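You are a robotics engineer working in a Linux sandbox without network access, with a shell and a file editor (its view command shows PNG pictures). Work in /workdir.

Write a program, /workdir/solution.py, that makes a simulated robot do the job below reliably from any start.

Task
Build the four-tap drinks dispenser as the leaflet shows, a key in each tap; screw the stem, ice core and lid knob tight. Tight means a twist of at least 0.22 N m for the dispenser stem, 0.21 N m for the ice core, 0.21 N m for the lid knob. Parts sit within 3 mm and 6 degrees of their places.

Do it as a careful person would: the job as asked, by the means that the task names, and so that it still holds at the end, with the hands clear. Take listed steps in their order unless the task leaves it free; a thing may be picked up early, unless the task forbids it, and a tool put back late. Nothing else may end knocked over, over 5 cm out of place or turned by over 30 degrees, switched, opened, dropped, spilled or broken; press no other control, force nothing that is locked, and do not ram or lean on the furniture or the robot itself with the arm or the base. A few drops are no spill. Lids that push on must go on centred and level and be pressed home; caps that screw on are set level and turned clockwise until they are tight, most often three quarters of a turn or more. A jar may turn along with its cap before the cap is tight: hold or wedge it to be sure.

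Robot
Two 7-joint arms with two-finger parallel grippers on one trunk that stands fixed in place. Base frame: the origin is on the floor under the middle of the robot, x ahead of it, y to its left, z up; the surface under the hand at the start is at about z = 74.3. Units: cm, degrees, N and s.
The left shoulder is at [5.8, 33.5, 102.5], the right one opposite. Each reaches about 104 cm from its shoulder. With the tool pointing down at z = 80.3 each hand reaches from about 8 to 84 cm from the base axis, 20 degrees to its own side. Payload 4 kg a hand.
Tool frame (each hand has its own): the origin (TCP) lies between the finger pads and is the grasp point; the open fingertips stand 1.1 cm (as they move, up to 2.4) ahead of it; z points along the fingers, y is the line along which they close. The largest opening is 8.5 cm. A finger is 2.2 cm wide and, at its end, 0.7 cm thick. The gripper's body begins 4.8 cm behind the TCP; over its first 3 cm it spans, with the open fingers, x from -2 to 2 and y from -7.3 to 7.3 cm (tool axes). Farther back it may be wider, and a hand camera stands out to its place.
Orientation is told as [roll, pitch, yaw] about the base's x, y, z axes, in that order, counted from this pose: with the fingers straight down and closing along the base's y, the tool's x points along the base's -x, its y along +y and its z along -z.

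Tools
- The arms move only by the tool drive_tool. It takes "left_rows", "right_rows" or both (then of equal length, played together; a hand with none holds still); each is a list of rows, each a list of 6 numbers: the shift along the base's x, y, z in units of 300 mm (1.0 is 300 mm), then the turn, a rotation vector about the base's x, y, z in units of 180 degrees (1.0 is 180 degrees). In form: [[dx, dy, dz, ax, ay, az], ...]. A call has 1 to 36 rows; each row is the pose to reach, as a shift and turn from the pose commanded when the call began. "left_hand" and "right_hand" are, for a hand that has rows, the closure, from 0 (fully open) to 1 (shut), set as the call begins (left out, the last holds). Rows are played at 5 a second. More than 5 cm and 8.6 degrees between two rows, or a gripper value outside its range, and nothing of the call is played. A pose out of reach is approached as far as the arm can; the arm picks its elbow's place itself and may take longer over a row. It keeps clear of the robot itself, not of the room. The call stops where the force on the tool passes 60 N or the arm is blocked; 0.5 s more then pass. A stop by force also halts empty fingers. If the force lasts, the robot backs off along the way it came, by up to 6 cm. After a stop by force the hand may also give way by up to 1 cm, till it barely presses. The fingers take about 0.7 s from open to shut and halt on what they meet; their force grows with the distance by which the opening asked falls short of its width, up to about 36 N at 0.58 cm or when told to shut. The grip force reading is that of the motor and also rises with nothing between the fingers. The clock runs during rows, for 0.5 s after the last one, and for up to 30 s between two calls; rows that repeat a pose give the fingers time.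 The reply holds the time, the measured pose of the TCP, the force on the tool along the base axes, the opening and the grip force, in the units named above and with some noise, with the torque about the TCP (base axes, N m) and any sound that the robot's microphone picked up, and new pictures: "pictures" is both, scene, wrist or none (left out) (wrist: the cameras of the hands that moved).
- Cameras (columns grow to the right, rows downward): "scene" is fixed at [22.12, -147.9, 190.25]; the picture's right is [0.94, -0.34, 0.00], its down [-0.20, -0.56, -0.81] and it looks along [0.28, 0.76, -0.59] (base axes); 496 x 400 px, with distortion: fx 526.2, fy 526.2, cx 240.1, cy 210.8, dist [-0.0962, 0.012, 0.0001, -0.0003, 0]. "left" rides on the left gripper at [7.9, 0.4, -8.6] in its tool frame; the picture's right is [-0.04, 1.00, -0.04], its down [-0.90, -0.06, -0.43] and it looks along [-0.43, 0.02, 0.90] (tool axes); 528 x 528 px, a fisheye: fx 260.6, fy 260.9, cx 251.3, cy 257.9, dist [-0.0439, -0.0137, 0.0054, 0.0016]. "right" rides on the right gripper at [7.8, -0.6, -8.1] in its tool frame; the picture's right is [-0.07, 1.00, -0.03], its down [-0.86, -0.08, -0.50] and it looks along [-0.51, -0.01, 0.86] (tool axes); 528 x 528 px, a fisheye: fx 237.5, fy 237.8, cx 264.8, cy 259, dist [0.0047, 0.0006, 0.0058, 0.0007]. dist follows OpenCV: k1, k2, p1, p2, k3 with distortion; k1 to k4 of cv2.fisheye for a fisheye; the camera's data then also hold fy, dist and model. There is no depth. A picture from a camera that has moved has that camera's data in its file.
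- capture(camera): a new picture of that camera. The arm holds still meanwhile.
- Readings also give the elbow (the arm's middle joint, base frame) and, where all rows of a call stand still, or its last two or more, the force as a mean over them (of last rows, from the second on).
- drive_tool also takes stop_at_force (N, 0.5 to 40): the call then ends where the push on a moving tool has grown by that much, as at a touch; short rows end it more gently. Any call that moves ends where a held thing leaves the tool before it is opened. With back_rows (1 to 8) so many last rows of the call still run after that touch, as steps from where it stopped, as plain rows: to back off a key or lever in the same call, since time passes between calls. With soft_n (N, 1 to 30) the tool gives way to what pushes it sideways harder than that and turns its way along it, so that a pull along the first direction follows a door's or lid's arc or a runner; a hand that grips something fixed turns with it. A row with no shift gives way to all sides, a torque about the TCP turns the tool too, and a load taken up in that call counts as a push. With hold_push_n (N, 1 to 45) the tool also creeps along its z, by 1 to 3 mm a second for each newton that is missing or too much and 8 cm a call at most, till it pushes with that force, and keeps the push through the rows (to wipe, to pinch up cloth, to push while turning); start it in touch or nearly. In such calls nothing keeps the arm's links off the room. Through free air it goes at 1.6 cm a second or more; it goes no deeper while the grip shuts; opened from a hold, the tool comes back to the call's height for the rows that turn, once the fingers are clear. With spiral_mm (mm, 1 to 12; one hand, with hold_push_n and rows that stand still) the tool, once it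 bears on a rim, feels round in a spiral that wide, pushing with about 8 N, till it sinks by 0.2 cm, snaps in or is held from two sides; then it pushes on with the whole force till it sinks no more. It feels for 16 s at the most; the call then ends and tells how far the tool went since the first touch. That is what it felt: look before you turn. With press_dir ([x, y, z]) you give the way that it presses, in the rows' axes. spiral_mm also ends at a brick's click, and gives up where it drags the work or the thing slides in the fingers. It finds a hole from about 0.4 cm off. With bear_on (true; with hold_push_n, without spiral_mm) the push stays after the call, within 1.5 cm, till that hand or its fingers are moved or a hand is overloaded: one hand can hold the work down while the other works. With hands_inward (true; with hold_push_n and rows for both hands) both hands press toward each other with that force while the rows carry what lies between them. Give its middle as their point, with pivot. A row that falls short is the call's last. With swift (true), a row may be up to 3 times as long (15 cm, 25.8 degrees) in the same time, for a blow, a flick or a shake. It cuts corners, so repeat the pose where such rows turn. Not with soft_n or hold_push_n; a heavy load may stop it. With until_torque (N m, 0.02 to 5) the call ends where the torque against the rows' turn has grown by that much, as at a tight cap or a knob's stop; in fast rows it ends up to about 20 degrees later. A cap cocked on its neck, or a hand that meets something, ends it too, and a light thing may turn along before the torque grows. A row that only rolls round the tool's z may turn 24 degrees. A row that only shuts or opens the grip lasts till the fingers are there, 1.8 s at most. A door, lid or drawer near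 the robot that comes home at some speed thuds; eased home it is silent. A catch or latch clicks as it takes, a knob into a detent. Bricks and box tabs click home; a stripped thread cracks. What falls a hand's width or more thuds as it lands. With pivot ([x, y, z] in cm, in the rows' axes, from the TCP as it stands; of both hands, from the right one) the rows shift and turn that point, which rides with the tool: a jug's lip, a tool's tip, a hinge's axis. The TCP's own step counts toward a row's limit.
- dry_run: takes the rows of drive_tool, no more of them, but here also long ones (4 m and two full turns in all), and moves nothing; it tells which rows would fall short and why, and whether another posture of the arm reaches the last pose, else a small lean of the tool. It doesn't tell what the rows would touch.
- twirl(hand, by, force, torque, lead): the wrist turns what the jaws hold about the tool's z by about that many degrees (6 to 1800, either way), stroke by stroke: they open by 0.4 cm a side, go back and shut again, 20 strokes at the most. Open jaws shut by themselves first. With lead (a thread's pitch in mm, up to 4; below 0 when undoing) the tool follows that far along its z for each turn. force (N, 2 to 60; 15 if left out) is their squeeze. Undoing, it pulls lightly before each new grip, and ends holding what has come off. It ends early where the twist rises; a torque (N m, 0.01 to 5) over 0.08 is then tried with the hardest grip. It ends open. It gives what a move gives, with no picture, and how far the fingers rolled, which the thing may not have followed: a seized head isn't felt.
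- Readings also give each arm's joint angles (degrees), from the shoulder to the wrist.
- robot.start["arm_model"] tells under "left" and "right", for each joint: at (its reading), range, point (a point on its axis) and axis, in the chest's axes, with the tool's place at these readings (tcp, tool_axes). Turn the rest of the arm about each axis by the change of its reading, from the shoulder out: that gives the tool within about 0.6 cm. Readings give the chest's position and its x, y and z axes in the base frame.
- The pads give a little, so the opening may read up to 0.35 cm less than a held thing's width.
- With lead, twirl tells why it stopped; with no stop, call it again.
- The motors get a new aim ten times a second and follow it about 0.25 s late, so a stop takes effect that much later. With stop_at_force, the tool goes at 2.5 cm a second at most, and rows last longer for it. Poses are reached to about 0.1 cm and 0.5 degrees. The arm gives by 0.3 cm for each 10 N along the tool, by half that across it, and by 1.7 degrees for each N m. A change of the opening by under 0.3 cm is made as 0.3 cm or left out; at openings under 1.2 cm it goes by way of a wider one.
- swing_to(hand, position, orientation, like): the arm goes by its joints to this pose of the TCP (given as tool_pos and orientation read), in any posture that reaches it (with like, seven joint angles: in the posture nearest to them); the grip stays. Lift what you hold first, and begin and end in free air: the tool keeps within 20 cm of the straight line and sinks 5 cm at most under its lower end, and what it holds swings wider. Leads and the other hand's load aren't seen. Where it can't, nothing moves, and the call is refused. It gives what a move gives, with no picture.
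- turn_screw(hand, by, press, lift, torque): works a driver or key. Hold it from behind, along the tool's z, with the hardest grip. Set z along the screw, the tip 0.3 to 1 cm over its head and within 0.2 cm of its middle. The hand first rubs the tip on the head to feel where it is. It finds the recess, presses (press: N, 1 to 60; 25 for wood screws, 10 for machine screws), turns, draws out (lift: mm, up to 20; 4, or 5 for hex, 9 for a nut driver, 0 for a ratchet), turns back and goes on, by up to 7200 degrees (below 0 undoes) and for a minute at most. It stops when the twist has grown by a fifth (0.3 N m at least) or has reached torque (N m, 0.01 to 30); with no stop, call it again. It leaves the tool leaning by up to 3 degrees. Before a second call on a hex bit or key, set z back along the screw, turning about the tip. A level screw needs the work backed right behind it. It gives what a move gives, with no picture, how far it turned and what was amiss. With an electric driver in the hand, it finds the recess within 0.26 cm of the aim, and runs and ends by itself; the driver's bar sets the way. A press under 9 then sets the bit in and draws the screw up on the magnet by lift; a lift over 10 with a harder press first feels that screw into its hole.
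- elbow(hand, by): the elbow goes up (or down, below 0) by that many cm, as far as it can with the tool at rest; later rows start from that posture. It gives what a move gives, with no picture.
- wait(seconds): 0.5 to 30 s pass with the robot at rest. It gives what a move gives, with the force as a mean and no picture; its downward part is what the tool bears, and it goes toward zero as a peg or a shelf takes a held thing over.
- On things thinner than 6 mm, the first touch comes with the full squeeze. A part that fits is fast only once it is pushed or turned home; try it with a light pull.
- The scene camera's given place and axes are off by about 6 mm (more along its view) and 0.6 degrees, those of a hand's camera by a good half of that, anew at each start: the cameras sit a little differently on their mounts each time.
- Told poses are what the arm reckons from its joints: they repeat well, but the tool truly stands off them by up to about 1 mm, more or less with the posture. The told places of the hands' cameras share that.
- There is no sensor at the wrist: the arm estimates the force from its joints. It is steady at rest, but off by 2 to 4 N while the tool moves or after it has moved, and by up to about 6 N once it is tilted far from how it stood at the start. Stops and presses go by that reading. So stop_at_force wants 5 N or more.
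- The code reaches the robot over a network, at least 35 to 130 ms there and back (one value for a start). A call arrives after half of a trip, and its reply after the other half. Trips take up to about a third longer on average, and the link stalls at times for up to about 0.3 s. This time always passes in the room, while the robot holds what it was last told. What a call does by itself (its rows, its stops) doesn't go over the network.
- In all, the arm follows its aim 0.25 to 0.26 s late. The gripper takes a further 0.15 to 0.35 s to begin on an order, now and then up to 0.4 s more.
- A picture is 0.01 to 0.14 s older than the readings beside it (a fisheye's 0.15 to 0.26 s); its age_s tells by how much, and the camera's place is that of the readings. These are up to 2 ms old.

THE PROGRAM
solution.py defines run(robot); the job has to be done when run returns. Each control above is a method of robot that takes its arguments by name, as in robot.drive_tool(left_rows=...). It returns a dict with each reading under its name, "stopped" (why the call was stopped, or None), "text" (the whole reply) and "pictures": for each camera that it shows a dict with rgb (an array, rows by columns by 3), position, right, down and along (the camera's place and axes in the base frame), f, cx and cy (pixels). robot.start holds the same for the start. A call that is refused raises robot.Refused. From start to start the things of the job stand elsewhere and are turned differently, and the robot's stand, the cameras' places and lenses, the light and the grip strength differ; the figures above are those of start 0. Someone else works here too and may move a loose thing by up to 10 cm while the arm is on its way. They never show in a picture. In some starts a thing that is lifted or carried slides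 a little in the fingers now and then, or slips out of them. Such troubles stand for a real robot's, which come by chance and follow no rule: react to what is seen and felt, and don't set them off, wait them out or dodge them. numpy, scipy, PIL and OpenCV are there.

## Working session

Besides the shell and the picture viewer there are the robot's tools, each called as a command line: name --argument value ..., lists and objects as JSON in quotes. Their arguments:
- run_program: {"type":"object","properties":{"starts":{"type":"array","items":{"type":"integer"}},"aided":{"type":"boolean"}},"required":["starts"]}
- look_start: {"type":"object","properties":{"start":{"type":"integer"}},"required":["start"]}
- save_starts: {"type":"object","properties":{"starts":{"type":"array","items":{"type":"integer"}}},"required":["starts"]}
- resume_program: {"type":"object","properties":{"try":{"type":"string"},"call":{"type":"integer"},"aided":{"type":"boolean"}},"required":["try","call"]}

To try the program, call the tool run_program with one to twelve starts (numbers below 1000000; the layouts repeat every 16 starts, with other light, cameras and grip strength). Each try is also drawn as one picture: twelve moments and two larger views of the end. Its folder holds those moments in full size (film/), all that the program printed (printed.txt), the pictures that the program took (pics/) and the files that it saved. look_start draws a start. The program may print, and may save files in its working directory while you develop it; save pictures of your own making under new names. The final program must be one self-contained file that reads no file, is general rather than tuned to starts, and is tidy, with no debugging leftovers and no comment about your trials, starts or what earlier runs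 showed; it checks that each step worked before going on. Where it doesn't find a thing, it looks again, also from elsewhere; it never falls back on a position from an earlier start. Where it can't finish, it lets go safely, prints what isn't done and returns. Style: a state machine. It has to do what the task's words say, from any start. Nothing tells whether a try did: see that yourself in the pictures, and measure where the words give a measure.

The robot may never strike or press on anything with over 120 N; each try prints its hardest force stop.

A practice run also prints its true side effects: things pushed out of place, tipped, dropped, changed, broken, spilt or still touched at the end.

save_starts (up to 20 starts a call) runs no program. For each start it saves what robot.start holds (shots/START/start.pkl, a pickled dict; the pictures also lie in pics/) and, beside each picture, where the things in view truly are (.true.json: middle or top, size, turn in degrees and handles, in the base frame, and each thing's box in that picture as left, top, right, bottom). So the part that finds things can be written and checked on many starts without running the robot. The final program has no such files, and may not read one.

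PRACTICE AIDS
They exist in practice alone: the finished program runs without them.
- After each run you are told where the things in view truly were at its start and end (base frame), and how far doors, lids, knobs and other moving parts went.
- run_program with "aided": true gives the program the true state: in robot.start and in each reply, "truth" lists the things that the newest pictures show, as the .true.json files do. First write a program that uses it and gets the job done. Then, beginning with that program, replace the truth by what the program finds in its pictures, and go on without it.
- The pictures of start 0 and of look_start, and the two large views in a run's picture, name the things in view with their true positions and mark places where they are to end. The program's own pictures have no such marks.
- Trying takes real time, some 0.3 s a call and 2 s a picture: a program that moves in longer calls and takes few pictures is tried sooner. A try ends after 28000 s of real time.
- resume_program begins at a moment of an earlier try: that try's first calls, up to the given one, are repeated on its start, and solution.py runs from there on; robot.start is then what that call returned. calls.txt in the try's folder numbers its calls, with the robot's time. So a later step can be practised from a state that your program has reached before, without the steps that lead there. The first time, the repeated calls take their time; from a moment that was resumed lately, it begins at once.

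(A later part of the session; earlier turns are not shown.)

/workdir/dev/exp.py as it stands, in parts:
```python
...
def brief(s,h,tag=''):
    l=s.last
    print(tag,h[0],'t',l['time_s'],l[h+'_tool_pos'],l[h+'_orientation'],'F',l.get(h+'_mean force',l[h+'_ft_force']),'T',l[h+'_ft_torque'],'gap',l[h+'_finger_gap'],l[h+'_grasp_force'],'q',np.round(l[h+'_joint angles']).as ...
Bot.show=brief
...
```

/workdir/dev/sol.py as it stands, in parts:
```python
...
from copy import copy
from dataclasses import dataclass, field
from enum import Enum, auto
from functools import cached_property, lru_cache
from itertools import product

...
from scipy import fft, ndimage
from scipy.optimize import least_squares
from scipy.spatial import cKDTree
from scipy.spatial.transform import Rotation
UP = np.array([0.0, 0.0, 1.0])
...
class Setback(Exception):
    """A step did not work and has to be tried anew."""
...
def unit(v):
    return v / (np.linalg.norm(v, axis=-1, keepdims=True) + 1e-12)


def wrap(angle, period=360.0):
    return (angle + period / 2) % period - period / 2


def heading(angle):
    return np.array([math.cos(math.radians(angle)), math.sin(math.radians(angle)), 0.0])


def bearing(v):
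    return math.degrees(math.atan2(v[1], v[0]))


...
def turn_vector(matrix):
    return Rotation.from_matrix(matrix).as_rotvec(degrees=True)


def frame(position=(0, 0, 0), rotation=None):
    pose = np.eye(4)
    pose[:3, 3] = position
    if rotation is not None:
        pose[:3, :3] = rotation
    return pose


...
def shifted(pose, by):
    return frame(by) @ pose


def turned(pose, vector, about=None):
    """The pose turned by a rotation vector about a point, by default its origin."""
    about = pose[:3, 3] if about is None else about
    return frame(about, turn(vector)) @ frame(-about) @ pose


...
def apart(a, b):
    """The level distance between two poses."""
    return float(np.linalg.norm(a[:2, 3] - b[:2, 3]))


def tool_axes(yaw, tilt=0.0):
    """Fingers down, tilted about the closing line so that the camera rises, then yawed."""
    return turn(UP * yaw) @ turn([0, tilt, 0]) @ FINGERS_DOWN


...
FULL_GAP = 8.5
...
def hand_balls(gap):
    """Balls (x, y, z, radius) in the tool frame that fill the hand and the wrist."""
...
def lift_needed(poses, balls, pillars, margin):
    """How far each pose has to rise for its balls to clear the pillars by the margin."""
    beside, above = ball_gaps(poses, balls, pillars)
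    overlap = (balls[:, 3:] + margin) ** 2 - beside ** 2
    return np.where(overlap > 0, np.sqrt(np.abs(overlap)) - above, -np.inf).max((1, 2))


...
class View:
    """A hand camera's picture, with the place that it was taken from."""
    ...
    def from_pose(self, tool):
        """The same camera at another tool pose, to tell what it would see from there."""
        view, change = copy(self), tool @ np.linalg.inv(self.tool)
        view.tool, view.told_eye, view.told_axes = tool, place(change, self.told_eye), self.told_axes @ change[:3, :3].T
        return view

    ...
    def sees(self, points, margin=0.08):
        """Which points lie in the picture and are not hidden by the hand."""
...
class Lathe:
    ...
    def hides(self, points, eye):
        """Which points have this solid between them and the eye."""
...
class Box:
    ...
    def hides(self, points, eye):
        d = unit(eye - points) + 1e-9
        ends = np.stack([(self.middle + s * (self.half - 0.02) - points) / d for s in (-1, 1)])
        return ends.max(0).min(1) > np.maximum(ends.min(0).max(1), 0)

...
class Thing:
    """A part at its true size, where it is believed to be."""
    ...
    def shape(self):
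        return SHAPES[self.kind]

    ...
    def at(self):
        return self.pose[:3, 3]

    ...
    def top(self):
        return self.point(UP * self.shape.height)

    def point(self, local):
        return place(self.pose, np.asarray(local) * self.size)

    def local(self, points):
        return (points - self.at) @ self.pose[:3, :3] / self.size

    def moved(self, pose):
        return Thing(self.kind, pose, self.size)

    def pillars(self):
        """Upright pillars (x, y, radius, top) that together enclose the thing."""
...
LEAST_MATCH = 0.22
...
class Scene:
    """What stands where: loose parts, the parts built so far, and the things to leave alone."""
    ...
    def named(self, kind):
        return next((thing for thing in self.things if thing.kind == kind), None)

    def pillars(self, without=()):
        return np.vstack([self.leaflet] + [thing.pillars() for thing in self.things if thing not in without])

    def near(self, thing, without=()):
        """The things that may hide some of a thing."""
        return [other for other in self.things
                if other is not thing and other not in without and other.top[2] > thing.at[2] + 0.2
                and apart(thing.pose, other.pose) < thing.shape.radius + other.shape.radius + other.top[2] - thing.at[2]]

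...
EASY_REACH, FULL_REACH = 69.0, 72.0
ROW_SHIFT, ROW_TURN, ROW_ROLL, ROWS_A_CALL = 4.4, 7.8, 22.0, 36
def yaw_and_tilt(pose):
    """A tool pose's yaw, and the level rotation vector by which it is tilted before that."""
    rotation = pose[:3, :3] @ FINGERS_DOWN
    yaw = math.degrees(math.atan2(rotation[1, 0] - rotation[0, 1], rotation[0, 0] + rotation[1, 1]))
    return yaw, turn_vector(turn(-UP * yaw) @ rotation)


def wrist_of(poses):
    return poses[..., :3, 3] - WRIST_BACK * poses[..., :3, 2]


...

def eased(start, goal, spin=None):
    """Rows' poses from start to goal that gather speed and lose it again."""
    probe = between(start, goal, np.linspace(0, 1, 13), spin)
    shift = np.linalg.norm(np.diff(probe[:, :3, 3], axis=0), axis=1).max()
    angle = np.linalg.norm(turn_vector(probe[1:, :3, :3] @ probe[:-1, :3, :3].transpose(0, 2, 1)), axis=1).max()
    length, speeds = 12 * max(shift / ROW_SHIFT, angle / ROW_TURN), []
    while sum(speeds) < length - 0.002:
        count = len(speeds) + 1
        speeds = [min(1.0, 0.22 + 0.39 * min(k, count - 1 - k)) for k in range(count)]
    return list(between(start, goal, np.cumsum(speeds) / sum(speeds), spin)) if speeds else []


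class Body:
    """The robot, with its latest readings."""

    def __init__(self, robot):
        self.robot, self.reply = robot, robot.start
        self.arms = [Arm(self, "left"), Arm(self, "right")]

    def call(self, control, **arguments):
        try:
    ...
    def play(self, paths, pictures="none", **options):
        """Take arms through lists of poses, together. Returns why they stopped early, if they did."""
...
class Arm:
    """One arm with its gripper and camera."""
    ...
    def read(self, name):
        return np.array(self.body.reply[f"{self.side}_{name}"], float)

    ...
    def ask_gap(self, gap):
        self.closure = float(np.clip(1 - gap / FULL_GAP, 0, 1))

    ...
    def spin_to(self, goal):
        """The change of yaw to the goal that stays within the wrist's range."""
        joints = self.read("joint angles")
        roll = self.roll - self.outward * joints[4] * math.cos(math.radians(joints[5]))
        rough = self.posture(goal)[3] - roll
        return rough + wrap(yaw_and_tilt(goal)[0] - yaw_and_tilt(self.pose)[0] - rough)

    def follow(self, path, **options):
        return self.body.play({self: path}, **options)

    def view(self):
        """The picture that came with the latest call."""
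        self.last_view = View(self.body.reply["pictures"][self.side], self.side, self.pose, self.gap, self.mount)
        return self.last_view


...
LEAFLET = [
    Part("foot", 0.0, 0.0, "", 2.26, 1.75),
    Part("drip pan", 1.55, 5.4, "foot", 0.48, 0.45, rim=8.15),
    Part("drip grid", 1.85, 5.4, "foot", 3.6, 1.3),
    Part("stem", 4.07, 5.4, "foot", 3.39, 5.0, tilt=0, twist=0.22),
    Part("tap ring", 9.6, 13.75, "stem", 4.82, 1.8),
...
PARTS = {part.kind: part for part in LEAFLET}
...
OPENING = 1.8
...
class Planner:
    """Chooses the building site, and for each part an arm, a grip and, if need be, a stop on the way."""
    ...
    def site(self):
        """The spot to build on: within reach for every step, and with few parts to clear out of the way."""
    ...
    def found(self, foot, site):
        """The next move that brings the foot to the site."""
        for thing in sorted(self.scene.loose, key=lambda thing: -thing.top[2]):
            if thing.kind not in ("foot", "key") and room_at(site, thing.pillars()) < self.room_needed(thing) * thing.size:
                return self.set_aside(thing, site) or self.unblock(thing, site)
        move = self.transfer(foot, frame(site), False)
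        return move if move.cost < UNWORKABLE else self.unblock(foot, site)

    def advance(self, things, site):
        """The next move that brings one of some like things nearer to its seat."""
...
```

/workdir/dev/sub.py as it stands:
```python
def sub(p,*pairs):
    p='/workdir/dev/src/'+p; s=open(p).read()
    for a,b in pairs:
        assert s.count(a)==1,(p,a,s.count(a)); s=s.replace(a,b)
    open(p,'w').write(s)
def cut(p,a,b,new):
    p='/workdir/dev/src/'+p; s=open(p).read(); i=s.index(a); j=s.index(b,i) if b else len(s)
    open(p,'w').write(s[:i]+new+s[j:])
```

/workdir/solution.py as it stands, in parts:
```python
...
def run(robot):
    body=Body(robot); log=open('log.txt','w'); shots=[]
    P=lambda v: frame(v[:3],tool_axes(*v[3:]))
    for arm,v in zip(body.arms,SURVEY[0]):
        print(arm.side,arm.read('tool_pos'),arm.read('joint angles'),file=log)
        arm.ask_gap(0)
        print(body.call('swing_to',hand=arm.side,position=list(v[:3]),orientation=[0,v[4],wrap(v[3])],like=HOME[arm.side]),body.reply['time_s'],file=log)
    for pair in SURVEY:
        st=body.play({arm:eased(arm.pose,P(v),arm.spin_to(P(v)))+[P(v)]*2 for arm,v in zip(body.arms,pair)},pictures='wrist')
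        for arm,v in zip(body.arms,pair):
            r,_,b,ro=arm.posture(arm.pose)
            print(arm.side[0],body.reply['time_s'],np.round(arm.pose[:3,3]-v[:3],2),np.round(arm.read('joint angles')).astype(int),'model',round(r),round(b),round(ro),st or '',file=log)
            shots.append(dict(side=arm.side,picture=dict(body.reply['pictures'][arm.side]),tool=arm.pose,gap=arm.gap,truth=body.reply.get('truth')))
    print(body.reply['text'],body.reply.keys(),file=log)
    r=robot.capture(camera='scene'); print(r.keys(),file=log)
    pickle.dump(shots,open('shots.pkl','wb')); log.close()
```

```bash
cd /workdir/dev && python - <<'E'
from sub import *
cut('60_arms.py','def eased(','class Body','''def eased(way):
    """Rows' poses that gather speed and lose it again along a way, a function from shares to poses."""
    shares = np.linspace(0, 1, 61)
    probe = way(shares)
    shift = np.linalg.norm(np.diff(probe[:, :3, 3], axis=0), axis=1)
    angle = np.linalg.norm(turn_vector(probe[1:, :3, :3] @ probe[:-1, :3, :3].transpose(0, 2, 1)), axis=1)
    lengths, speeds = np.r_[0, np.cumsum(np.maximum(shift / ROW_SHIFT, angle / ROW_TURN))], []
    while sum(speeds) < lengths[-1] - 0.004:
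        count = len(speeds) + 1
        speeds = [min(1.0, 0.22 + 0.39 * min(k, count - 1 - k)) for k in range(count)]
    return list(way(np.interp(np.cumsum(speeds) * lengths[-1] / sum(speeds), lengths, shares))) if speeds else []


def straight(*poses):
    """Rows' poses from the first of the poses through all the others."""
    return [row for start, goal in zip(poses, poses[1:]) for row in eased(partial(between, start, goal))]


def arch(heights):
    """The lowest curve without a dip that lies over all the heights."""
    curve = np.array(heights)
    for i, j in combinations(range(len(heights)), 2):
        curve[i:j + 1] = np.maximum(curve[i:j + 1], np.linspace(heights[i], heights[j], j - i + 1))
    return curve


''')
sub('60_arms.py',('''    def follow(self, path, **options):
''','''    def route(self, goal, balls, pillars, margin=2.0):
        """Rows' poses that rise, cross over everything on the way and come straight down on the goal."""
        start, shares = self.pose, np.linspace(0, 1, 41)
        level = partial(between, start, goal, spin=self.spin_to(goal))
        heights = level(shares)[:, 2, 3]

        def across(at):
            poses = level(at)
            poses[:, 2, 3] = np.interp(at, shares, heights)
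            span = wrist_of(poses) - self.shoulder
            beyond = np.hypot(span[:, 0], span[:, 1]) - np.sqrt((FULL_REACH + 0.5) ** 2 - span[:, 2] ** 2)
            poses[:, :2, 3] -= unit(span[:, :2]) * np.maximum(beyond, 0)[:, None]
            return poses

        for _ in range(2):
            heights = arch(heights + np.maximum(lift_needed(across(shares), balls, pillars, margin), 0))
        first, last = across([0, 1])
        return straight(start, first) + eased(across) + straight(last, goal) + [goal]

    def follow(self, path, **options):
'''))
cut('60_arms.py','    def view(self)',None,'''    def stay(self, rows, **options):
        return self.follow([self.pose] * rows, **options)

    def view(self):
        """The picture that came with the latest call."""
        self.last_view = View(self.body.reply["pictures"][self.side], self.side, self.pose, self.gap, self.mount)
        return self.last_view

    def go(self, path, **options):
        """Follow a path through free air."""
        if stopped := self.follow(path, **options):
            raise Setback(f"the {self.side} arm was stopped: {stopped}")

    def look(self, path):
        """Follow a path through free air and take a picture at its end."""
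        self.go(path + path[-1:], pictures="wrist")
        return self.view()


''')
sub('10_geometry.py',("cached_property, lru_cache","cached_property, lru_cache, partial"),("import product","import combinations, product"),("from scipy.optimize import least_squares\n",""),("dataclass, field","dataclass"))
E
cat > src/80_machine.py <<'E'
# ---------------------------------------------------------------- the state machine

# Hand poses (x, y, z, yaw, tilt) of the left and the right arm from which the table is surveyed.
SURVEY = [((50, 30, 104, 170, 28), (50, -22, 104, 190, 28)),
          ((76, 30, 103, 180, 28), (74, -26, 104, 180, 28)),
          ((74, 2, 103, 165, 30), (74, -56, 104, 170, 28)),
          ((54, 0, 102, 160, 20), (52, -54, 102, 170, 20)),
          ((60, 12, 98, 60, 0), (60, -40, 98, 70, 0)),
          ((62, 24, 96, 170, 0), (62, -28, 96, 190, 0)),
          ((60, 16, 98, 280, 0), (60, -22, 98, 310, 0))]
ELBOW_UP = {"left": [-10, 2, -10, 112, -6, 38, 12], "right": [-5, 4, -20, 111, 8, 38, -12]}
PALM = 4.83


def hand_pose(x, y, z, yaw, tilt):
    return frame([x, y, z], tool_axes(yaw, tilt))


class State(Enum):
    SURVEY = auto()
    PLAN = auto()
    FIND = auto()
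    APPROACH = auto()
    GRASP = auto()
    AIM = auto()
    LOWER = auto()
    SCREW = auto()
    RELEASE = auto()
    CHECK = auto()
    RECOVER = auto()
    FINISH = auto()
    DONE = auto()


class Builder:
    """The state machine. Each state is a method that returns the next state."""

    def __init__(self, robot):
        self.body = Body(robot)
        self.arm = self.body.arms[1]
        self.scene = self.planner = self.site = self.move = None
        self.held = None
        self.setbacks = Counter()

    def run(self):
        state = State.SURVEY
        while state is not State.DONE:
            try:
                state = getattr(self, state.name.lower())()
            except Setback as setback:
                print(f"{self.step.kind}: {setback}")
                self.setbacks[self.progress] += 1
                state = State.DONE if state is State.FINISH else State.FINISH

    # ------------------------------------------------------------ helpers

    @property
    def progress(self):
        return len(self.scene.built) if self.scene else 0

    @property
    def step(self):
        return LEAFLET[min(self.progress, len(LEAFLET) - 1)]

    @property
    def part(self):
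        return PARTS[self.move.thing.kind]

    @property
    def width(self):
        return self.part.width * self.scene.size

    def carried(self):
        """The held part, brought up to date with the hand."""
        self.move.thing.pose = self.arm.pose @ self.held
        return self.move.thing

    def balls(self, arm):
        """The hand's balls, with those of what it holds."""
        balls = np.vstack([hand_balls(round(gap, 1)) for gap in {arm.gap, max(arm.gap, FULL_GAP * (1 - arm.closure))}])
        if self.held is None or arm is not self.arm:
            return balls
        skin = self.move.thing.moved(self.held).point(self.move.thing.shape.skin)
        return np.vstack([balls, np.c_[skin, np.full(len(skin), 0.2)]])

    def obstacles(self):
        return self.scene.pillars([] if self.held is None else [self.move.thing])

    def route(self, goal, arm=None):
        arm = arm or self.arm
        return arm.route(goal, self.balls(arm), self.obstacles())

    def raised(self, pose, least, margin=1.0):
        """The pose, raised by at least so much and till the hand is clear of everything."""
        return shifted(pose, UP * max(least, lift_needed(pose[None], self.balls(self.arm), self.obstacles(), margin)[0]))

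    def park(self, arm):
        goal = hand_pose(44, 52 * arm.outward, 108, 180 + 20 * arm.outward, 5)
        if apart(arm.pose, goal) > 2:
            arm.go(self.route(goal, arm))

    def take_arm(self, arm):
        """Work with this arm, with the other one out of its way."""
        for other in self.body.arms:
            if other is not arm:
                self.park(other)
        self.arm = arm

    # ------------------------------------------------------------ states

    def survey(self):
        """Look over the whole table with both hands, calibrate their cameras and find the parts."""
        arms, views = self.body.arms, []
        for arm, (x, y, z, yaw, tilt) in zip(arms, SURVEY[0]):
            self.body.call("swing_to", hand=arm.side, position=[x, y, z], orientation=[0, tilt, wrap(yaw)],
                           like=ELBOW_UP[arm.side])
            arm.ask_gap(0)
        for poses in SURVEY:
            goals = {arm: hand_pose(*pose) for arm, pose in zip(arms, poses)}
            self.body.play({arm: eased(partial(between, arm.pose, goal, spin=arm.spin_to(goal))) + [goal] * 2
                            for arm, goal in goals.items()}, pictures="wrist")
            views += [arm.view() for arm in arms]
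        self.scene = Scene(views, {arm.side: arm.mount for arm in arms})
        self.planner = Planner(self.scene, arms)
        return State.PLAN

    def plan(self):
        """Choose the next move toward the leaflet's next step."""
        if self.progress == len(LEAFLET):
            return State.FINISH
        things = [thing for thing in self.scene.loose if thing.kind == self.step.kind]
        if not things:
            return State.FIND
        if self.progress == 0:
            self.site = self.planner.site() if self.site is None else self.site
            self.move = self.planner.found(things[0], self.site)
        else:
            self.move = self.planner.advance(things, self.scene.built[0].at)
        if self.move is None:
            raise Setback("no hand can get at it")
        self.take_arm(self.move.arm)
        return State.APPROACH

    def find(self):
        raise Setback("it was not found")

    def approach(self):
        """Come over the part and see exactly where it is now."""
        thing = self.move.thing
        self.arm.ask_gap(max(self.width + OPENING, 6.5))
        view = self.arm.look(self.route(self.raised(thing.pose @ self.move.grip, 4.0)))
        seen = settle(thing, [view], 1.0, self.scene.near(thing))
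        if seen.match < LEAST_MATCH:
            self.scene.loose.remove(thing)
            return State.FIND
        thing.pose = seen.pose
        return State.GRASP

    def grasp(self):
        """Close the fingers on the part, and see how it sits in them."""
        arm, thing, pose = self.arm, self.move.thing, self.move.thing.pose @ self.move.grip
        arm.ask_gap(self.width + OPENING)
        over = shifted(pose, (arm.pose[2, 3] - pose[2, 3]) * UP)
        arm.go(straight(arm.pose, over) + [over] * 3 + straight(over, pose))
        arm.ask_gap(self.width - 0.25 if self.part.soft else 0)
        view = arm.look([pose] * 5)
        if abs(arm.gap - self.width) > 0.35:
            raise Setback("the fingers did not close on it")
        thing.pose = settle(thing, [view], 0.8 if self.part.rim else 0.25, self.scene.near(thing)).pose
        self.held = np.linalg.inv(arm.pose) @ thing.pose
        return State.AIM

    def aim(self):
        """Carry the part to where the camera sees both it and its goal, and measure both."""
        move, scene = self.move, self.scene
        aligned = move.goal @ np.linalg.inv(self.held)
        if not move.to_seat:
            self.check_hold(self.arm.look(self.route(self.raised(aligned, 2.0))))
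            return State.LOWER
        support = scene.named(self.part.support)
        target = Thing("tap", frame([*move.goal[:2, 3], support.at[2]]), scene.size) if self.part.kind == "key" else support
        view = self.arm.look(self.route(self.vantage(aligned, target)))
        self.check_hold(view)
        hiding = [self.carried()] + scene.built[scene.built.index(support) + 1:]
        seen = settle(support, [view], 0.6, hiding)
        if seen.match < LEAST_MATCH:
            raise Setback(f"the {support.kind} is not where it was")
        change = seen.pose @ np.linalg.inv(support.pose)
        for thing in scene.built[scene.built.index(support) if target is not support else 0:]:
            thing.pose = change @ thing.pose
        move.goal = change @ move.goal
        if target is not support:
            tap = settle(target.moved(change @ target.pose), [view], 0.15, hiding)
            move.goal[:2, 3] = tap.at[:2]
        return State.LOWER

    def vantage(self, aligned, target):
        """A pose near the aligned one from which the held part leaves the target's top in sight."""
        back = -heading(bearing(aligned[:3, 0]))
        marks = target.top + np.array([1.2 * heading(a) - z * UP for a in range(0, 360, 60) for z in (0, 1.5)])
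        for distance in range(0, 15, 2):
            pose = shifted(self.raised(aligned, 0), distance * back)
            view, part = self.arm.last_view.from_pose(pose), self.move.thing.moved(pose @ self.held)
            solids = [solid.hides(part.local(marks), part.local(view.eye)) for solid in part.shape.solids]
            if view.sees(marks).all() and not np.any(solids):
                break
        return self.raised(pose, 0)

    def check_hold(self, view):
        """See whether the part has slid in the fingers."""

    def lower(self):
        """Line the part up over its goal and bring it down gently till it bears."""
        arm, move, part, size = self.arm, self.move, self.part, self.scene.size
        home = move.goal @ np.linalg.inv(self.held)
        if move.to_seat:
            home[2, 3] = max(home[2, 3], self.scene.named(part.support).top[2] - PALM + 0.8)
        entry = move.goal[2, 3] + ((part.entry - part.seat) * size if move.to_seat else 0) + 0.5
        start = shifted(home, (entry - (home @ self.held)[2, 3]) * UP)
        arm.go(straight(arm.pose, shifted(start, max(arm.pose[2, 3] - start[2, 3], 0) * UP), start))
        depth = start[2, 3] - home[2, 3]
        arm.follow([shifted(start, -z * UP) for z in np.arange(0, depth + 0.35, 0.18)], stop_at_force=6)
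        if arm.pose[2, 3] - home[2, 3] > (0.65 if part.twist and move.to_seat else 0.3):
            raise Setback("it caught on the way down")
        return State.SCREW if part.twist and move.to_seat else State.RELEASE

    def screw(self):
        """Turn the part clockwise, stroke by stroke, till it holds the twist asked for."""
        arm, thing = self.arm, self.carried()
        angle = min(arm.roll + 165, 150)
        arm.follow([turned(arm.pose, -a * UP, thing.at) for a in np.arange(0, angle, ROW_TURN)], hold_push_n=5)
        for _ in range(6):
            self.carried()
            arm.ask_gap(self.width + 1.0)
            loaded = arm.read("ft_torque")[2]
            arm.stay(3)
            if loaded - arm.read("ft_torque")[2] > self.part.twist + 0.05:
                break
            centred = frame([*self.move.goal[:2, 3], arm.pose[2, 3]], tool_axes(yaw_and_tilt(arm.pose)[0]))
            arm.go([centred])
            arm.go([turned(arm.pose, a * arm.pose[:3, 2]) for a in np.linspace(0, arm.roll - 160, 16)[1:]])
            arm.ask_gap(0)
            arm.stay(3)
            self.held = np.linalg.inv(arm.pose) @ thing.pose
            arm.follow([turned(arm.pose, a * arm.pose[:3, 2]) for a in np.linspace(0, arm.roll + 160, 21)[1:]],
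                       hold_push_n=5, until_torque=0.4)
        else:
            raise Setback("it did not get tight")
        return State.RELEASE

    def release(self):
        self.carried()
        self.held = None
        self.arm.ask_gap(self.width + 1.2)
        self.arm.stay(3)
        return State.CHECK

    def check(self):
        """Rise from the part and see that it stays where it belongs."""
        arm, move, scene = self.arm, self.move, self.scene
        move.thing.pose = move.goal
        view = arm.look(straight(arm.pose, self.raised(arm.pose, 4.0)))
        seen = settle(move.thing, [view], 0.6, scene.near(move.thing))
        if seen.match < LEAST_MATCH or (move.to_seat and apart(seen.pose, move.goal) > 0.35):
            raise Setback("it is not in its place")
        move.thing.pose = seen.pose
        if move.to_seat or move.thing.kind == "foot":
            scene.loose.remove(move.thing)
            scene.built.append(move.thing)
        return State.PLAN

    def finish(self):
        """Take the hands clear and tell what is left undone."""
        missing = [part.kind for part in LEAFLET[self.progress:]]
        print("Not done: " + ", ".join(missing) if missing else "The dispenser is built.")
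        for arm in self.body.arms:
            self.park(arm)
        return State.DONE


def run(robot):
    Builder(robot).run()
E
cat > harness.py <<'E'


# ================================================================ practice harness (not part of the program)
import pickle, os, traceback, time as _time
_LOG = open('log.txt', 'w', buffering=1)
_NAMES = {'dispenser foot':'foot','tap key':'key','rubber seal':'seal','glass globe':'globe','strainer ring':'strainer','dispenser lid':'lid','dispenser stem':'stem','lid knob':'knob'}
np.set_printoptions(precision=2, suppress=True, linewidth=200)
def _log(*a): print(*a, file=_LOG)
_ST = dict(n=0, shots=0, b=None, state='', truth=None)
_call = Body.call
def call(self, control, **a):
    _ST['n'] += 1
    try: return _call(self, control, **a)
    finally:
        r = self.reply; h = a.get('hand') or ('right' if 'right_rows' in a else 'left')
        if r.get('pictures'): _ST['truth'] = r.get('truth')
        extra = {k: v for k, v in r.items() if not k.startswith(('left', 'right', 'chest', 'time_s', 'text', 'truth', 'pictures', 'stopped', 'arm_model'))}
        opts = {k: v for k, v in a.items() if not k.startswith(('left', 'right', 'pictures', 'hand', 'like', 'position', 'orientation'))}
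        _log(f"   c{_ST['n']} t{r['time_s']} {h[0]} {len(a.get(h + '_rows', [])) or control} {opts or ''} {r[h + '_tool_pos']} {r[h + '_orientation']} F{r[h + '_ft_force']} T{r[h + '_ft_torque']} g{r[h + '_finger_gap']}/{r[h + '_grasp_force']} q{np.round(r[h + '_joint angles']).astype(int).tolist()} {r['stopped'] or ''} {extra or ''}".replace(', ', ' '))
Body.call = call
_view = Arm.view
def view(self):
    b = _ST['b']; v = _view(self); v.number = _ST['shots']; _ST['shots'] += 1
    with open('shots.pk', 'ab') as f:
        pickle.dump(dict(side=self.side, picture=dict(self.body.reply['pictures'][self.side]), tool=self.pose, gap=self.gap, truth=self.body.reply.get('truth'), mount=self.mount.copy(), state=_ST['state'], call=_ST['n'],
                         kind=b.move.thing.kind if b.move else None, held=b.held, goal=b.move.goal if b.move else None, size=b.scene.size if b.scene else 1, z=b.scene.table.z if b.scene else 0,
                         things=[(t.kind, t.pose, 'b' if t in b.scene.built else 'l' if t in b.scene.loose else 'f', bool(b.move) and t is b.move.thing) for t in b.scene.things] if b.scene else []), f)
    return v
Arm.view = view
def _err(t):
    c = [x for x in _ST['truth'] or [] if _NAMES.get(x['name'], x['name']) == t.kind]
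    if not c: return ''
    x = min(c, key=lambda x: np.linalg.norm(x['centre'] - t.middle))
    return f"err{t.middle - x['centre']} tilt {x['tilt']}"
_settle = settle
def settle(thing, views, *a, **k):
    r = _settle(thing, views, *a, **k)
    if _ST['state'] not in ('survey', 'find'): _log(f"   fit v{[v.number for v in views]} {r.kind} m{r.match:.2f} d{r.at - thing.at} {_err(r)}")
    return r
def _wrap(name):
    f = getattr(Builder, name)
    def g(self):
        _ST['b'] = self; _ST['state'] = name; t0 = _time.process_time()
        try: r = f(self)
        except Exception as e:
            _log(f'!! {name} {self.step.kind}: {e!r}')
            if not isinstance(e, Setback): _log(traceback.format_exc())
            raise
        m = self.move
        if name == 'survey': _log('SURVEY', round(self.scene.size, 3), round(self.scene.table.z, 2), [a.mount for a in self.body.arms], ' '.join(f'{t.kind[-4:]} {t.match:.2f}' for t in self.scene.things))
        elif name == 'plan' and r is State.APPROACH: _log(f"PLAN {m.thing.kind} {m.arm.side} {m.thing.at} -> {'seat' if m.to_seat else 'spot'} {m.goal[:3, 3]} tilt {np.linalg.norm(yaw_and_tilt(m.grip)[1]):.0f} cost {m.cost:.1f}")
        elif name in ('find', 'recover'): _log(f' {name.upper()} -> {r.name} cpu {_time.process_time() - t0:.0f}')
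        return r
    setattr(Builder, name, g)
for _s in State:
    if hasattr(Builder, _s.name.lower()): _wrap(_s.name.lower())
E
cat > build.sh <<'E'
#!/bin/sh
# build.sh: dev/sol.py only; build.sh dev: solution.py with harness; build.sh final: clean solution.py
cd /workdir && cat dev/src/*.py > dev/sol.py
[ "$1" = dev ] && cat dev/sol.py dev/harness.py > solution.py
[ "$1" = final ] && cp dev/sol.py solution.py
python -m py_compile dev/sol.py; rm -rf dev/__pycache__
E
./build.sh dev
```

```text
(no output)
```

run_program --starts '[6,9,12]' --aided true

```text
start 6: the program ran to its end; ended at 88 s after 24 calls; force stops 0; side effects: none; picture: runs/014_start6/film.png
truly, at the start (base frame, cm): dispenser foot middle [66.3, -27.9, 76.8], turned -64.0 degrees; drip pan middle [84.1, -6.8, 74.9], turned -109.0 degrees; drip grid middle [69.3, -48.7, 75.2], turned -86.0 degrees; tap ring middle [71.7, 9.2, 75.9], turned -48.0 degrees; tap key middle [54.0, -34.9, 76.3], turned -80.0 degrees; tap key middle [53.1, -39.0, 76.3], turned -136.0 degrees; tap key middle [52.1, -43.1, 76.3], turned -77.0 degrees; tap key middle [51.2, -47.3, 76.3], turned -49.0 degrees; rubber seal middle [69.6, -15.0, 75.5], turned -106.0 degrees; glass globe middle [90.9, 9.0, 78.1], turned -75.0 degrees; strainer ring middle [56.6, -59.4, 74.9], turned -81.0 degrees; dispenser lid middle [69.3, -64.1, 75.9], turned -85.0 degrees; dispenser stem middle [65.7, -4.3, 79.8], turned -109.0 degrees; ice core middle [57.8, -49.1, 80.0], turned -106.0 degrees; lid knob middle [59.4, -44.6, 75.6], turned -134.0 degrees; key block middle [52.6, -41.1, 75.0], turned -103.0 degrees
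truly, at the end (base frame, cm): dispenser foot middle [66.5, -27.8, 76.8], turned -63.0 degrees; drip pan middle [61.9, -36.1, 77.2], turned -129.0 degrees; drip grid middle [69.7, -49.3, 75.2], turned -82.0 degrees; tap ring middle [71.7, 9.2, 75.9], turned -48.0 degrees; tap key middle [53.0, -38.9, 76.3], turned -117.0 degrees; tap key middle [52.1, -43.1, 76.3], turned -77.0 degrees; tap key middle [51.2, -47.3, 76.3], turned -48.0 degrees; rubber seal middle [69.6, -15.0, 75.5], turned -106.0 degrees; glass globe middle [90.9, 9.0, 78.1], turned -75.0 degrees; strainer ring middle [56.6, -59.4, 74.9], turned -81.0 degrees; dispenser lid middle [69.3, -64.1, 75.9], turned -85.0 degrees; dispenser stem middle [65.7, -4.3, 79.8], turned -109.0 degrees; ice core middle [57.8, -49.1, 80.0], turned -106.0 degrees; lid knob middle [59.1, -45.7, 75.6], turned -138.0 degrees; key block middle [52.6, -41.1, 75.0], turned -103.0 degrees
drip pan: the part slipped out of the fingers
Not done: drip pan, drip grid, stem, tap ring, key, key, key, key, seal, globe, ice core, strainer, lid, knob

start 9: the program ran to its end; ended at 161 s after 51 calls; force stops 0; side effects: dd stem is still touched; picture: runs/014_start9/film.png
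truly, at the start (base frame, cm): dispenser foot middle [74.4, -22.0, 77.3], turned -91.0 degrees; drip pan middle [82.2, 2.7, 75.2], turned -69.0 degrees; drip grid middle [71.3, -60.8, 75.6], turned -101.0 degrees; tap ring middle [67.9, 13.9, 76.3], turned -52.0 degrees; tap key middle [51.1, -31.7, 76.7], turned 82.0 degrees; tap key middle [50.2, -36.1, 76.7], turned 3.0 degrees; tap key middle [49.2, -40.5, 76.7], turned -153.0 degrees; tap key middle [48.3, -44.8, 76.7], turned 175.0 degrees; rubber seal middle [60.2, -15.6, 75.8], turned 65.0 degrees; glass globe middle [84.9, 23.0, 78.7], turned -84.0 degrees; strainer ring middle [55.7, -57.4, 75.2], turned -145.0 degrees; dispenser lid middle [68.8, -40.9, 76.4], turned -108.0 degrees; dispenser stem middle [65.3, -1.1, 80.4], turned -108.0 degrees; ice core middle [55.1, -48.7, 80.6], turned -94.0 degrees; lid knob middle [50.7, -26.0, 76.0], turned -57.0 degrees; key block middle [49.7, -38.3, 75.3], turned -102.0 degrees
truly, at the end (base frame, cm): dispenser foot middle [65.2, -29.0, 77.3], turned -90.0 degrees; drip pan middle [65.3, -29.1, 76.8], turned -79.0 degrees; drip grid middle [65.2, -29.0, 77.5], turned -75.0 degrees; tap ring middle [67.9, 13.9, 76.3], turned -52.0 degrees; tap key middle [51.1, -31.7, 76.7], turned 82.0 degrees; tap key middle [50.2, -36.1, 76.7], turned 3.0 degrees; tap key middle [49.2, -40.5, 76.7], turned -153.0 degrees; tap key middle [48.3, -44.8, 76.7], turned 175.0 degrees; rubber seal middle [60.2, -15.6, 75.8], turned 65.0 degrees; glass globe middle [84.9, 23.0, 78.7], turned -84.0 degrees; strainer ring middle [55.7, -57.4, 75.2], turned -145.0 degrees; dispenser lid middle [76.5, -46.3, 76.4], turned -112.0 degrees; dispenser stem middle [44.1, -52.1, 106.6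], turned -172.0 degrees; ice core middle [55.1, -48.7, 80.6], turned -94.0 degrees; lid knob middle [50.7, -26.0, 76.0], turned -57.0 degrees; key block middle [49.7, -38.3, 75.3], turned -102.0 degrees
stem: it caught on the way down
Not done: stem, tap ring, key, key, key, key, seal, globe, ice core, strainer, lid, knob

start 12: the program ran to its end; ended at 62 s after 12 calls; force stops 0; side effects: none; picture: runs/014_start12/film.png
truly, at the start (base frame, cm): dispenser foot middle [76.1, -17.6, 75.7], turned -75.0 degrees; drip pan middle [82.7, -1.0, 73.9], turned -100.0 degrees; drip grid middle [77.8, -37.2, 74.2], turned -89.0 degrees; tap ring middle [70.9, 21.9, 74.9], turned -76.0 degrees; tap key middle [56.2, -19.9, 75.2], turned -21.0 degrees; tap key middle [55.0, -23.9, 75.2], turned -159.0 degrees; tap key middle [53.8, -27.9, 75.2], turned 134.0 degrees; tap key middle [52.7, -31.9, 75.2], turned 109.0 degrees; rubber seal middle [60.4, -9.6, 74.4], turned 99.0 degrees; glass globe middle [89.2, 21.3, 77.0], turned -144.0 degrees; strainer ring middle [54.5, -51.3, 73.9], turned -92.0 degrees; dispenser lid middle [76.2, -52.0, 74.9], turned -101.0 degrees; dispenser stem middle [68.0, -0.9, 78.7], turned -95.0 degrees; ice core middle [63.0, -40.5, 78.9], turned -100.0 degrees; lid knob middle [61.8, -32.8, 74.6], turned -93.0 degrees; key block middle [54.4, -25.9, 73.9], turned -106.0 degrees
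truly, at the end (base frame, cm): dispenser foot middle [76.1, -17.6, 75.7], turned -75.0 degrees; drip pan middle [82.7, -1.0, 73.9], turned -100.0 degrees; drip grid middle [77.8, -37.2, 74.2], turned -89.0 degrees; tap ring middle [70.9, 21.9, 74.9], turned -76.0 degrees; tap key middle [56.2, -19.9, 75.2], turned -21.0 degrees; tap key middle [55.0, -23.9, 75.2], turned -159.0 degrees; tap key middle [53.8, -27.9, 75.2], turned 134.0 degrees; tap key middle [52.7, -31.9, 75.2], turned 109.0 degrees; rubber seal middle [60.4, -9.6, 74.4], turned 99.0 degrees; glass globe middle [89.2, 21.3, 77.0], turned -144.0 degrees; strainer ring middle [51.9, -59.5, 73.9], turned -91.0 degrees; dispenser lid middle [76.2, -52.0, 74.9], turned -101.0 degrees; dispenser stem middle [68.0, -0.9, 78.7], turned -95.0 degrees; ice core middle [63.0, -40.5, 78.9], turned -100.0 degrees; lid knob middle [61.8, -32.8, 74.6], turned -93.0 degrees; key block middle [54.4, -25.9, 73.9], turned -106.0 degrees
foot: it was not found
Not done: foot, drip pan, drip grid, stem, tap ring, key, key, key, key, seal, globe, ice core, strainer, lid, knob
```

```bash
cd /workdir && tail -n +10 runs/014_start6/log.txt | cut -c1-220; echo; tail -n +10 runs/014_start9/log.txt | cut -c1-220 | grep -v '^   c[123]'; echo;  tail -n +10 runs/014_start12/log.txt | cut -c1-320
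```

```text
SURVEY 0.982 74.13 [array([ 0.12,  0.22, -0.22, -0.02, -0.51,  0.52]), array([ 0.36,  0.16,  0.67, -0.21,  0.19,  0.44])] grid 0.00  pan 0.62 foot 0.60 ring 0.52 lid 0.57 iner 0.53 lobe 0.38 seal 0.70 knob 0.63 core 0.50
   c10 t53.1 l 14  [43.97 52.01 108.05] [0.1 4.8 -159.7] F[-2.6 0.4 2.0] T[0.08 -0.36 -0.15] g0.0/26.5 q[-22 12 6 87 -2 77 8]  
PLAN foot right [ 66.19 -27.94  74.13] -> spot [ 66.19 -27.94  74.13] tilt 0 cost 0.0
   c11 t58.1 r 22  [66.15 -27.96 82.91] [0.1 -0.2 -165.0] F[-1.9 1.4 -1.6] T[-0.16 -0.33 0.14] g6.51/0.0 q[-2 52 -15 67 14 63 2]  
   fit v[14] foot m0.75 d[-0.03 -0.05  0.  ] err[-0.14 -0.09 -0.02] tilt 0
   c12 t60.3 r 8  [66.15 -27.99 78.23] [-0.3 0.1 -165.0] F[0.7 0.5 -1.9] T[-0.05 -0.01 0.18] g4.03/0.0 q[-2 56 -14 69 14 57 2]  
   c13 t62.2 r 6  [66.17 -27.93 78.38] [0.1 -0.2 -165.2] F[-1.1 -1.3 0.9] T[0.26 0.14 0.21] g2.18/36.8 q[-2 56 -14 68 14 57 1]  
   fit v[15] foot m0.66 d[ 0.02 -0.07  0.  ] err[-0.13 -0.17 -0.02] tilt 0
   c14 t64.8 r 5  [66.16 -27.77 80.32] [0.0 -0.4 -165.0] F[1.2 -0.8 -16.3] T[0.07 0.2 0.12] g2.18/36.6 q[-2 54 -14 68 14 60 1]  
   c15 t65.9 r 3  [66.14 -27.86 78.87] [0.3 -0.3 -165.0] F[-1.1 0.5 -16.1] T[-0.07 0.01 0.08] g2.18/37.1 q[-2 55 -14 69 14 58 1]  
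   c16 t67.5 r 5 {'stop_at_force': 6} [66.29 -27.82 78.4] [0.0 0.2 -165.6] F[2.1 -1.2 -12.6] T[0.38 0.24 0.01] g2.18/37.1 q[-2 56 -14 69 14 57 1]  
   c17 t69.6 r 3  [66.25 -27.8 78.19] [0.0 0.2 -165.6] F[-1.4 -0.8 -1.3] T[0.11 -0.22 0.07] g3.44/0.0 q[-2 56 -14 69 14 56 1]  
   c18 t71.0 r 4  [66.24 -27.86 82.18] [0.0 0.3 -165.6] F[0.5 0.2 -1.4] T[-0.06 0.08 0.18] g3.48/0.0 q[-3 53 -16 67 14 61 0]  
   fit v[17] foot m0.70 d[0.1  0.06 0.  ] err[-0.21 -0.08 -0.02] tilt 0
PLAN drip pan right [83.97 -6.87 74.13] -> seat [ 66.29 -27.88  75.65] tilt 30 cost 0.8
   c19 t74.3 r 13  [76.64 -3.46 81.25] [0.2 30.2 -119.7] F[-1.0 -1.3 -0.3] T[0.22 -0.19 0.0] g6.55/0.1 q[1 67 -37 55 16 42 39]  
   fit v[18] drip pan m0.76 d[ 0.12 -0.14  0.  ] err[-0.01 -0.21 -0.03] tilt 0
   c20 t76.3 r 7  [76.81 -3.6 77.14] [0.2 29.7 -119.7] F[-0.2 -1.2 0.3] T[0.23 -0.06 0.13] g2.29/0.0 q[1 70 -36 55 17 40 40]  
   c21 t78.0 r 6  [76.82 -3.69 77.23] [-0.4 30.2 -120.4] F[0.1 -2.4 -1.0] T[0.4 -0.06 0.12] g0.22/31.3 q[1 70 -36 55 17 39 40]  
   fit v[19] drip pan m0.73 d[ 0.09 -0.01  0.  ] err[-0.02 -0.22 -0.03] tilt 0
   c22 t82.3 r 18  [52.8 -34.9 83.48] [-0.4 30.2 -120.5] F[0.6 -0.3 -2.9] T[0.32 0.06 0.16] g0.3/31.7 q[-55 50 -53 109 17 29 62]  
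   fit v[20] foot m0.54 d[ 0.22  0.08 -0.  ] err[ 0.01 -0.   -0.02] tilt 0
   c23 t84.0 r 7  [59.0 -24.74 83.49] [-0.3 30.1 -120.4] F[0.5 -0.9 -1.8] T[0.27 0.0 0.27] g0.0/29.9 q[-36 50 -47 102 16 26 51] stopped in row 6 (right hand): the held thing left the tool; the commanded pose is now the m
!! lower drip pan: Slipped('the part slipped out of the fingers')
   c24 t88.0 r 17  [43.98 -51.98 107.99] [-0.1 5.0 160.0] F[-0.2 0.3 -2.5] T[-0.06 -0.1 0.18] g0.0/29.5 q[-44 13 -21 86 5 76 2]  

SURVEY 1.037 74.43 [array([ 0.53,  0.02, -0.88,  0.05, -0.3 ,  0.21]), array([-0.  , -0.17, -0.57, -0.03, -0.11, -0.13])] grid 0.00 foot 0.60  pan 0.56 lid 0.59 ring 0.52 iner 0.45 lobe 0.33 seal 0.62 knob 0.62 core 0.52
PLAN lid right [ 68.85 -40.92  74.43] -> spot [ 76.5  -46.    74.43] tilt 10 cost 0.3
   fit v[14] lid m0.78 d[ 0.04 -0.03  0.  ] err[ 0.09 -0.04 -0.05] tilt 0
   fit v[15] lid m0.73 d[ 0.09 -0.11  0.  ] err[ 0.08  0.04 -0.05] tilt 0
   fit v[17] lid m0.79 d[ 0.01 -0.32  0.  ] err[ 0.01 -0.02 -0.05] tilt 0
PLAN foot right [ 74.45 -22.06  74.43] -> spot [ 65.   -29.    74.43] tilt 10 cost 0.1
   fit v[18] foot m0.74 d[ 0.02 -0.    0.  ] err[ 0.07 -0.06 -0.07] tilt 0
   fit v[19] foot m0.67 d[-0.02  0.02  0.  ] err[ 0.05 -0.04 -0.07] tilt 0
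   fit v[21] foot m0.71 d[ 0.22 -0.05  0.  ] err[ 0.02 -0.05 -0.07] tilt 0
PLAN drip pan left [82.17  2.68 74.43] -> seat [ 65.22 -29.05  76.04] tilt 38 cost 1.0
   fit v[22] drip pan m0.76 d[ 0.06 -0.04  0.  ] err[ 0.04 -0.07  0.01] tilt 0
   fit v[23] drip pan m0.76 d[-0.2   0.63  0.  ] err[ 0.04 -0.04  0.01] tilt 0
   fit v[24] foot m0.57 d[-0.01 -0.1  -0.  ] err[ 0.01 -0.15 -0.07] tilt 0
   fit v[25] drip pan m0.77 d[ 0.07 -0.01 -0.  ] err[-0.03 -0.06  0.01] tilt 0
PLAN drip grid right [ 71.43 -60.75  74.43] -> seat [ 65.21 -29.15  76.35] tilt 10 cost 0.1
   fit v[26] drip grid m0.55 d[ 0.02 -0.02 -0.  ] err[0.15 0.03 0.02] tilt 0
   fit v[27] drip grid m0.51 d[-0.03 -0.06  0.  ] err[ 0.12 -0.03 -0.08] tilt 1
   c40 t132.4 r 15  [55.43 -31.68 84.68] [0.1 9.9 -164.9] F[1.2 -0.6 -1.2] T[0.13 0.19 0.13] g3.74/38.2 q[-14 34 -20 103 16 35 1]  
   fit v[28] foot m0.54 d[0.1  0.16 0.  ] err[ 0.11  0.01 -0.07] tilt 0
   c41 t134.3 r 6  [65.18 -28.97 84.34] [0.3 10.3 -164.9] F[1.2 -1.1 -0.5] T[-0.11 0.42 0.24] g3.74/38.4 q[-8 44 -19 83 17 45 -1]  
   c42 t140.1 r 26 {'stop_at_force': 6} [65.16 -28.95 80.1] [0.3 10.3 -164.9] F[1.6 -0.6 4.2] T[0.15 0.39 0.08] g3.74/38.7 q[-7 48 -18 85 18 39 -2]  
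   c43 t142.1 r 3  [65.14 -28.94 80.1] [0.3 10.3 -164.9] F[1.6 0.2 0.3] T[0.07 0.33 0.05] g4.97/0.0 q[-7 48 -18 85 18 39 -2]  
   c44 t143.6 r 4  [65.09 -28.97 83.9] [0.3 10.3 -164.9] F[0.3 -0.9 -1.5] T[0.07 -0.01 0.12] g4.97/0.0 q[-8 45 -19 84 17 44 0]  
   fit v[29] drip grid m0.72 d[-0.03  0.01 -0.  ] err[0.08 0.02 0.04] tilt 0
PLAN stem right [65.25 -1.15 74.43] -> seat [ 65.31 -28.99  78.65] tilt 0 cost 1.2
   c45 t146.7 r 12  [65.28 -1.13 85.89] [-0.1 -0.3 -135.1] F[1.3 0.0 -0.3] T[-0.06 0.25 -0.03] g6.55/0.0 q[22 62 -22 40 19 80 9]  
   fit v[30] stem m0.57 d[0.08 0.04 0.  ] err[ 0.03 -0.01 -0.01] tilt 0
   c46 t148.7 r 7  [65.26 -1.09 81.92] [0.0 -0.3 -135.1] F[1.7 -0.4 -0.9] T[0.05 0.32 0.27] g5.36/0.0 q[22 64 -21 43 20 75 8]  
   c47 t150.5 r 6  [65.37 -1.14 81.86] [0.2 0.6 -135.0] F[0.5 0.6 -1.5] T[0.02 0.22 0.14] g3.53/38.3 q[21 64 -21 45 20 73 8]  
   fit v[31] stem m0.56 d[0.23 0.04 0.  ] err[ 0.17  0.13 -0.11] tilt 1
   c48 t153.6 r 12  [61.26 -29.99 88.74] [0.1 0.3 -164.7] F[1.7 -0.1 -3.5] T[0.06 0.21 0.1] g3.53/38.0 q[-8 42 -20 77 15 63 2]  
   fit v[32] foot m0.71 d[-0.06  0.05  0.  ] err[ 0.05  0.05 -0.07] tilt 0
   c49 t155.1 r 4  [65.04 -28.88 87.86] [0.1 0.3 -165.2] F[1.2 0.8 -1.8] T[-0.06 -0.03 0.17] g3.53/38.4 q[-5 48 -18 68 15 67 1]  
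   c50 t157.2 r 13 {'stop_at_force': 6} [65.04 -28.92 87.46] [0.4 0.7 -165.2] F[1.8 0.8 -1.2] T[-0.23 0.23 0.08] g3.53/37.9 q[-5 48 -18 68 15 66 1] stopped in row 8 (right hand): the force on the tool changed by as much 
!! lower stem: Setback('it caught on the way down')
   c51 t160.9 r 15  [43.95 -52.02 107.99] [0.0 5.0 160.0] F[0.8 0.3 -3.0] T[-0.08 0.23 -0.04] g3.53/37.8 q[-35 12 -10 87 2 76 5]  

SURVEY 0.972 73.02 [array([ 0.25,  0.18, -0.55, -0.29, -0.18, -0.24]), array([-0.1 , -0.3 ,  0.17, -0.02,  0.43,  0.36])] grid 0.00 ring 0.64  pan 0.59 foot 0.63 iner 0.66 lid 0.63 lobe 0.42 knob 0.70 seal 0.58 core 0.51 stem 0.48 key 0.67 key 0.65 key 0.63 key 0.56 lock 0.67 rest 0.00
   c10 t53.9 l 14  [43.99 52.02 108.03] [0.0 5.0 -159.6] F[3.5 1.4 -1.2] T[0.07 0.23 0.11] g0.0/26.1 q[-33 12 -8 87 1 76 5]  
PLAN strainer right [ 54.57 -51.21  73.02] -> spot [ 64.5  -25.    73.02] tilt 0 cost 0.0
   c11 t59.2 r 23  [54.55 -51.18 79.76] [0.0 0.3 165.2] F[0.0 0.1 1.2] T[0.0 0.15 0.01] g6.56/0.0 q[-29 45 -13 90 13 46 -4]  
   fit v[14] strainer m0.02 d[-0.58  0.79 -0.  ] err[ 2.09  9.08 -0.15] tilt 0
!! find foot: Setback('it was not found')
   c12 t62.1 r 11  [44.02 -51.98 108.0] [0.3 4.6 159.7] F[1.4 0.2 -0.1] T[0.06 0.25 0.05] g6.56/0.1 q[-38 13 -14 86 3 77 3]  
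```

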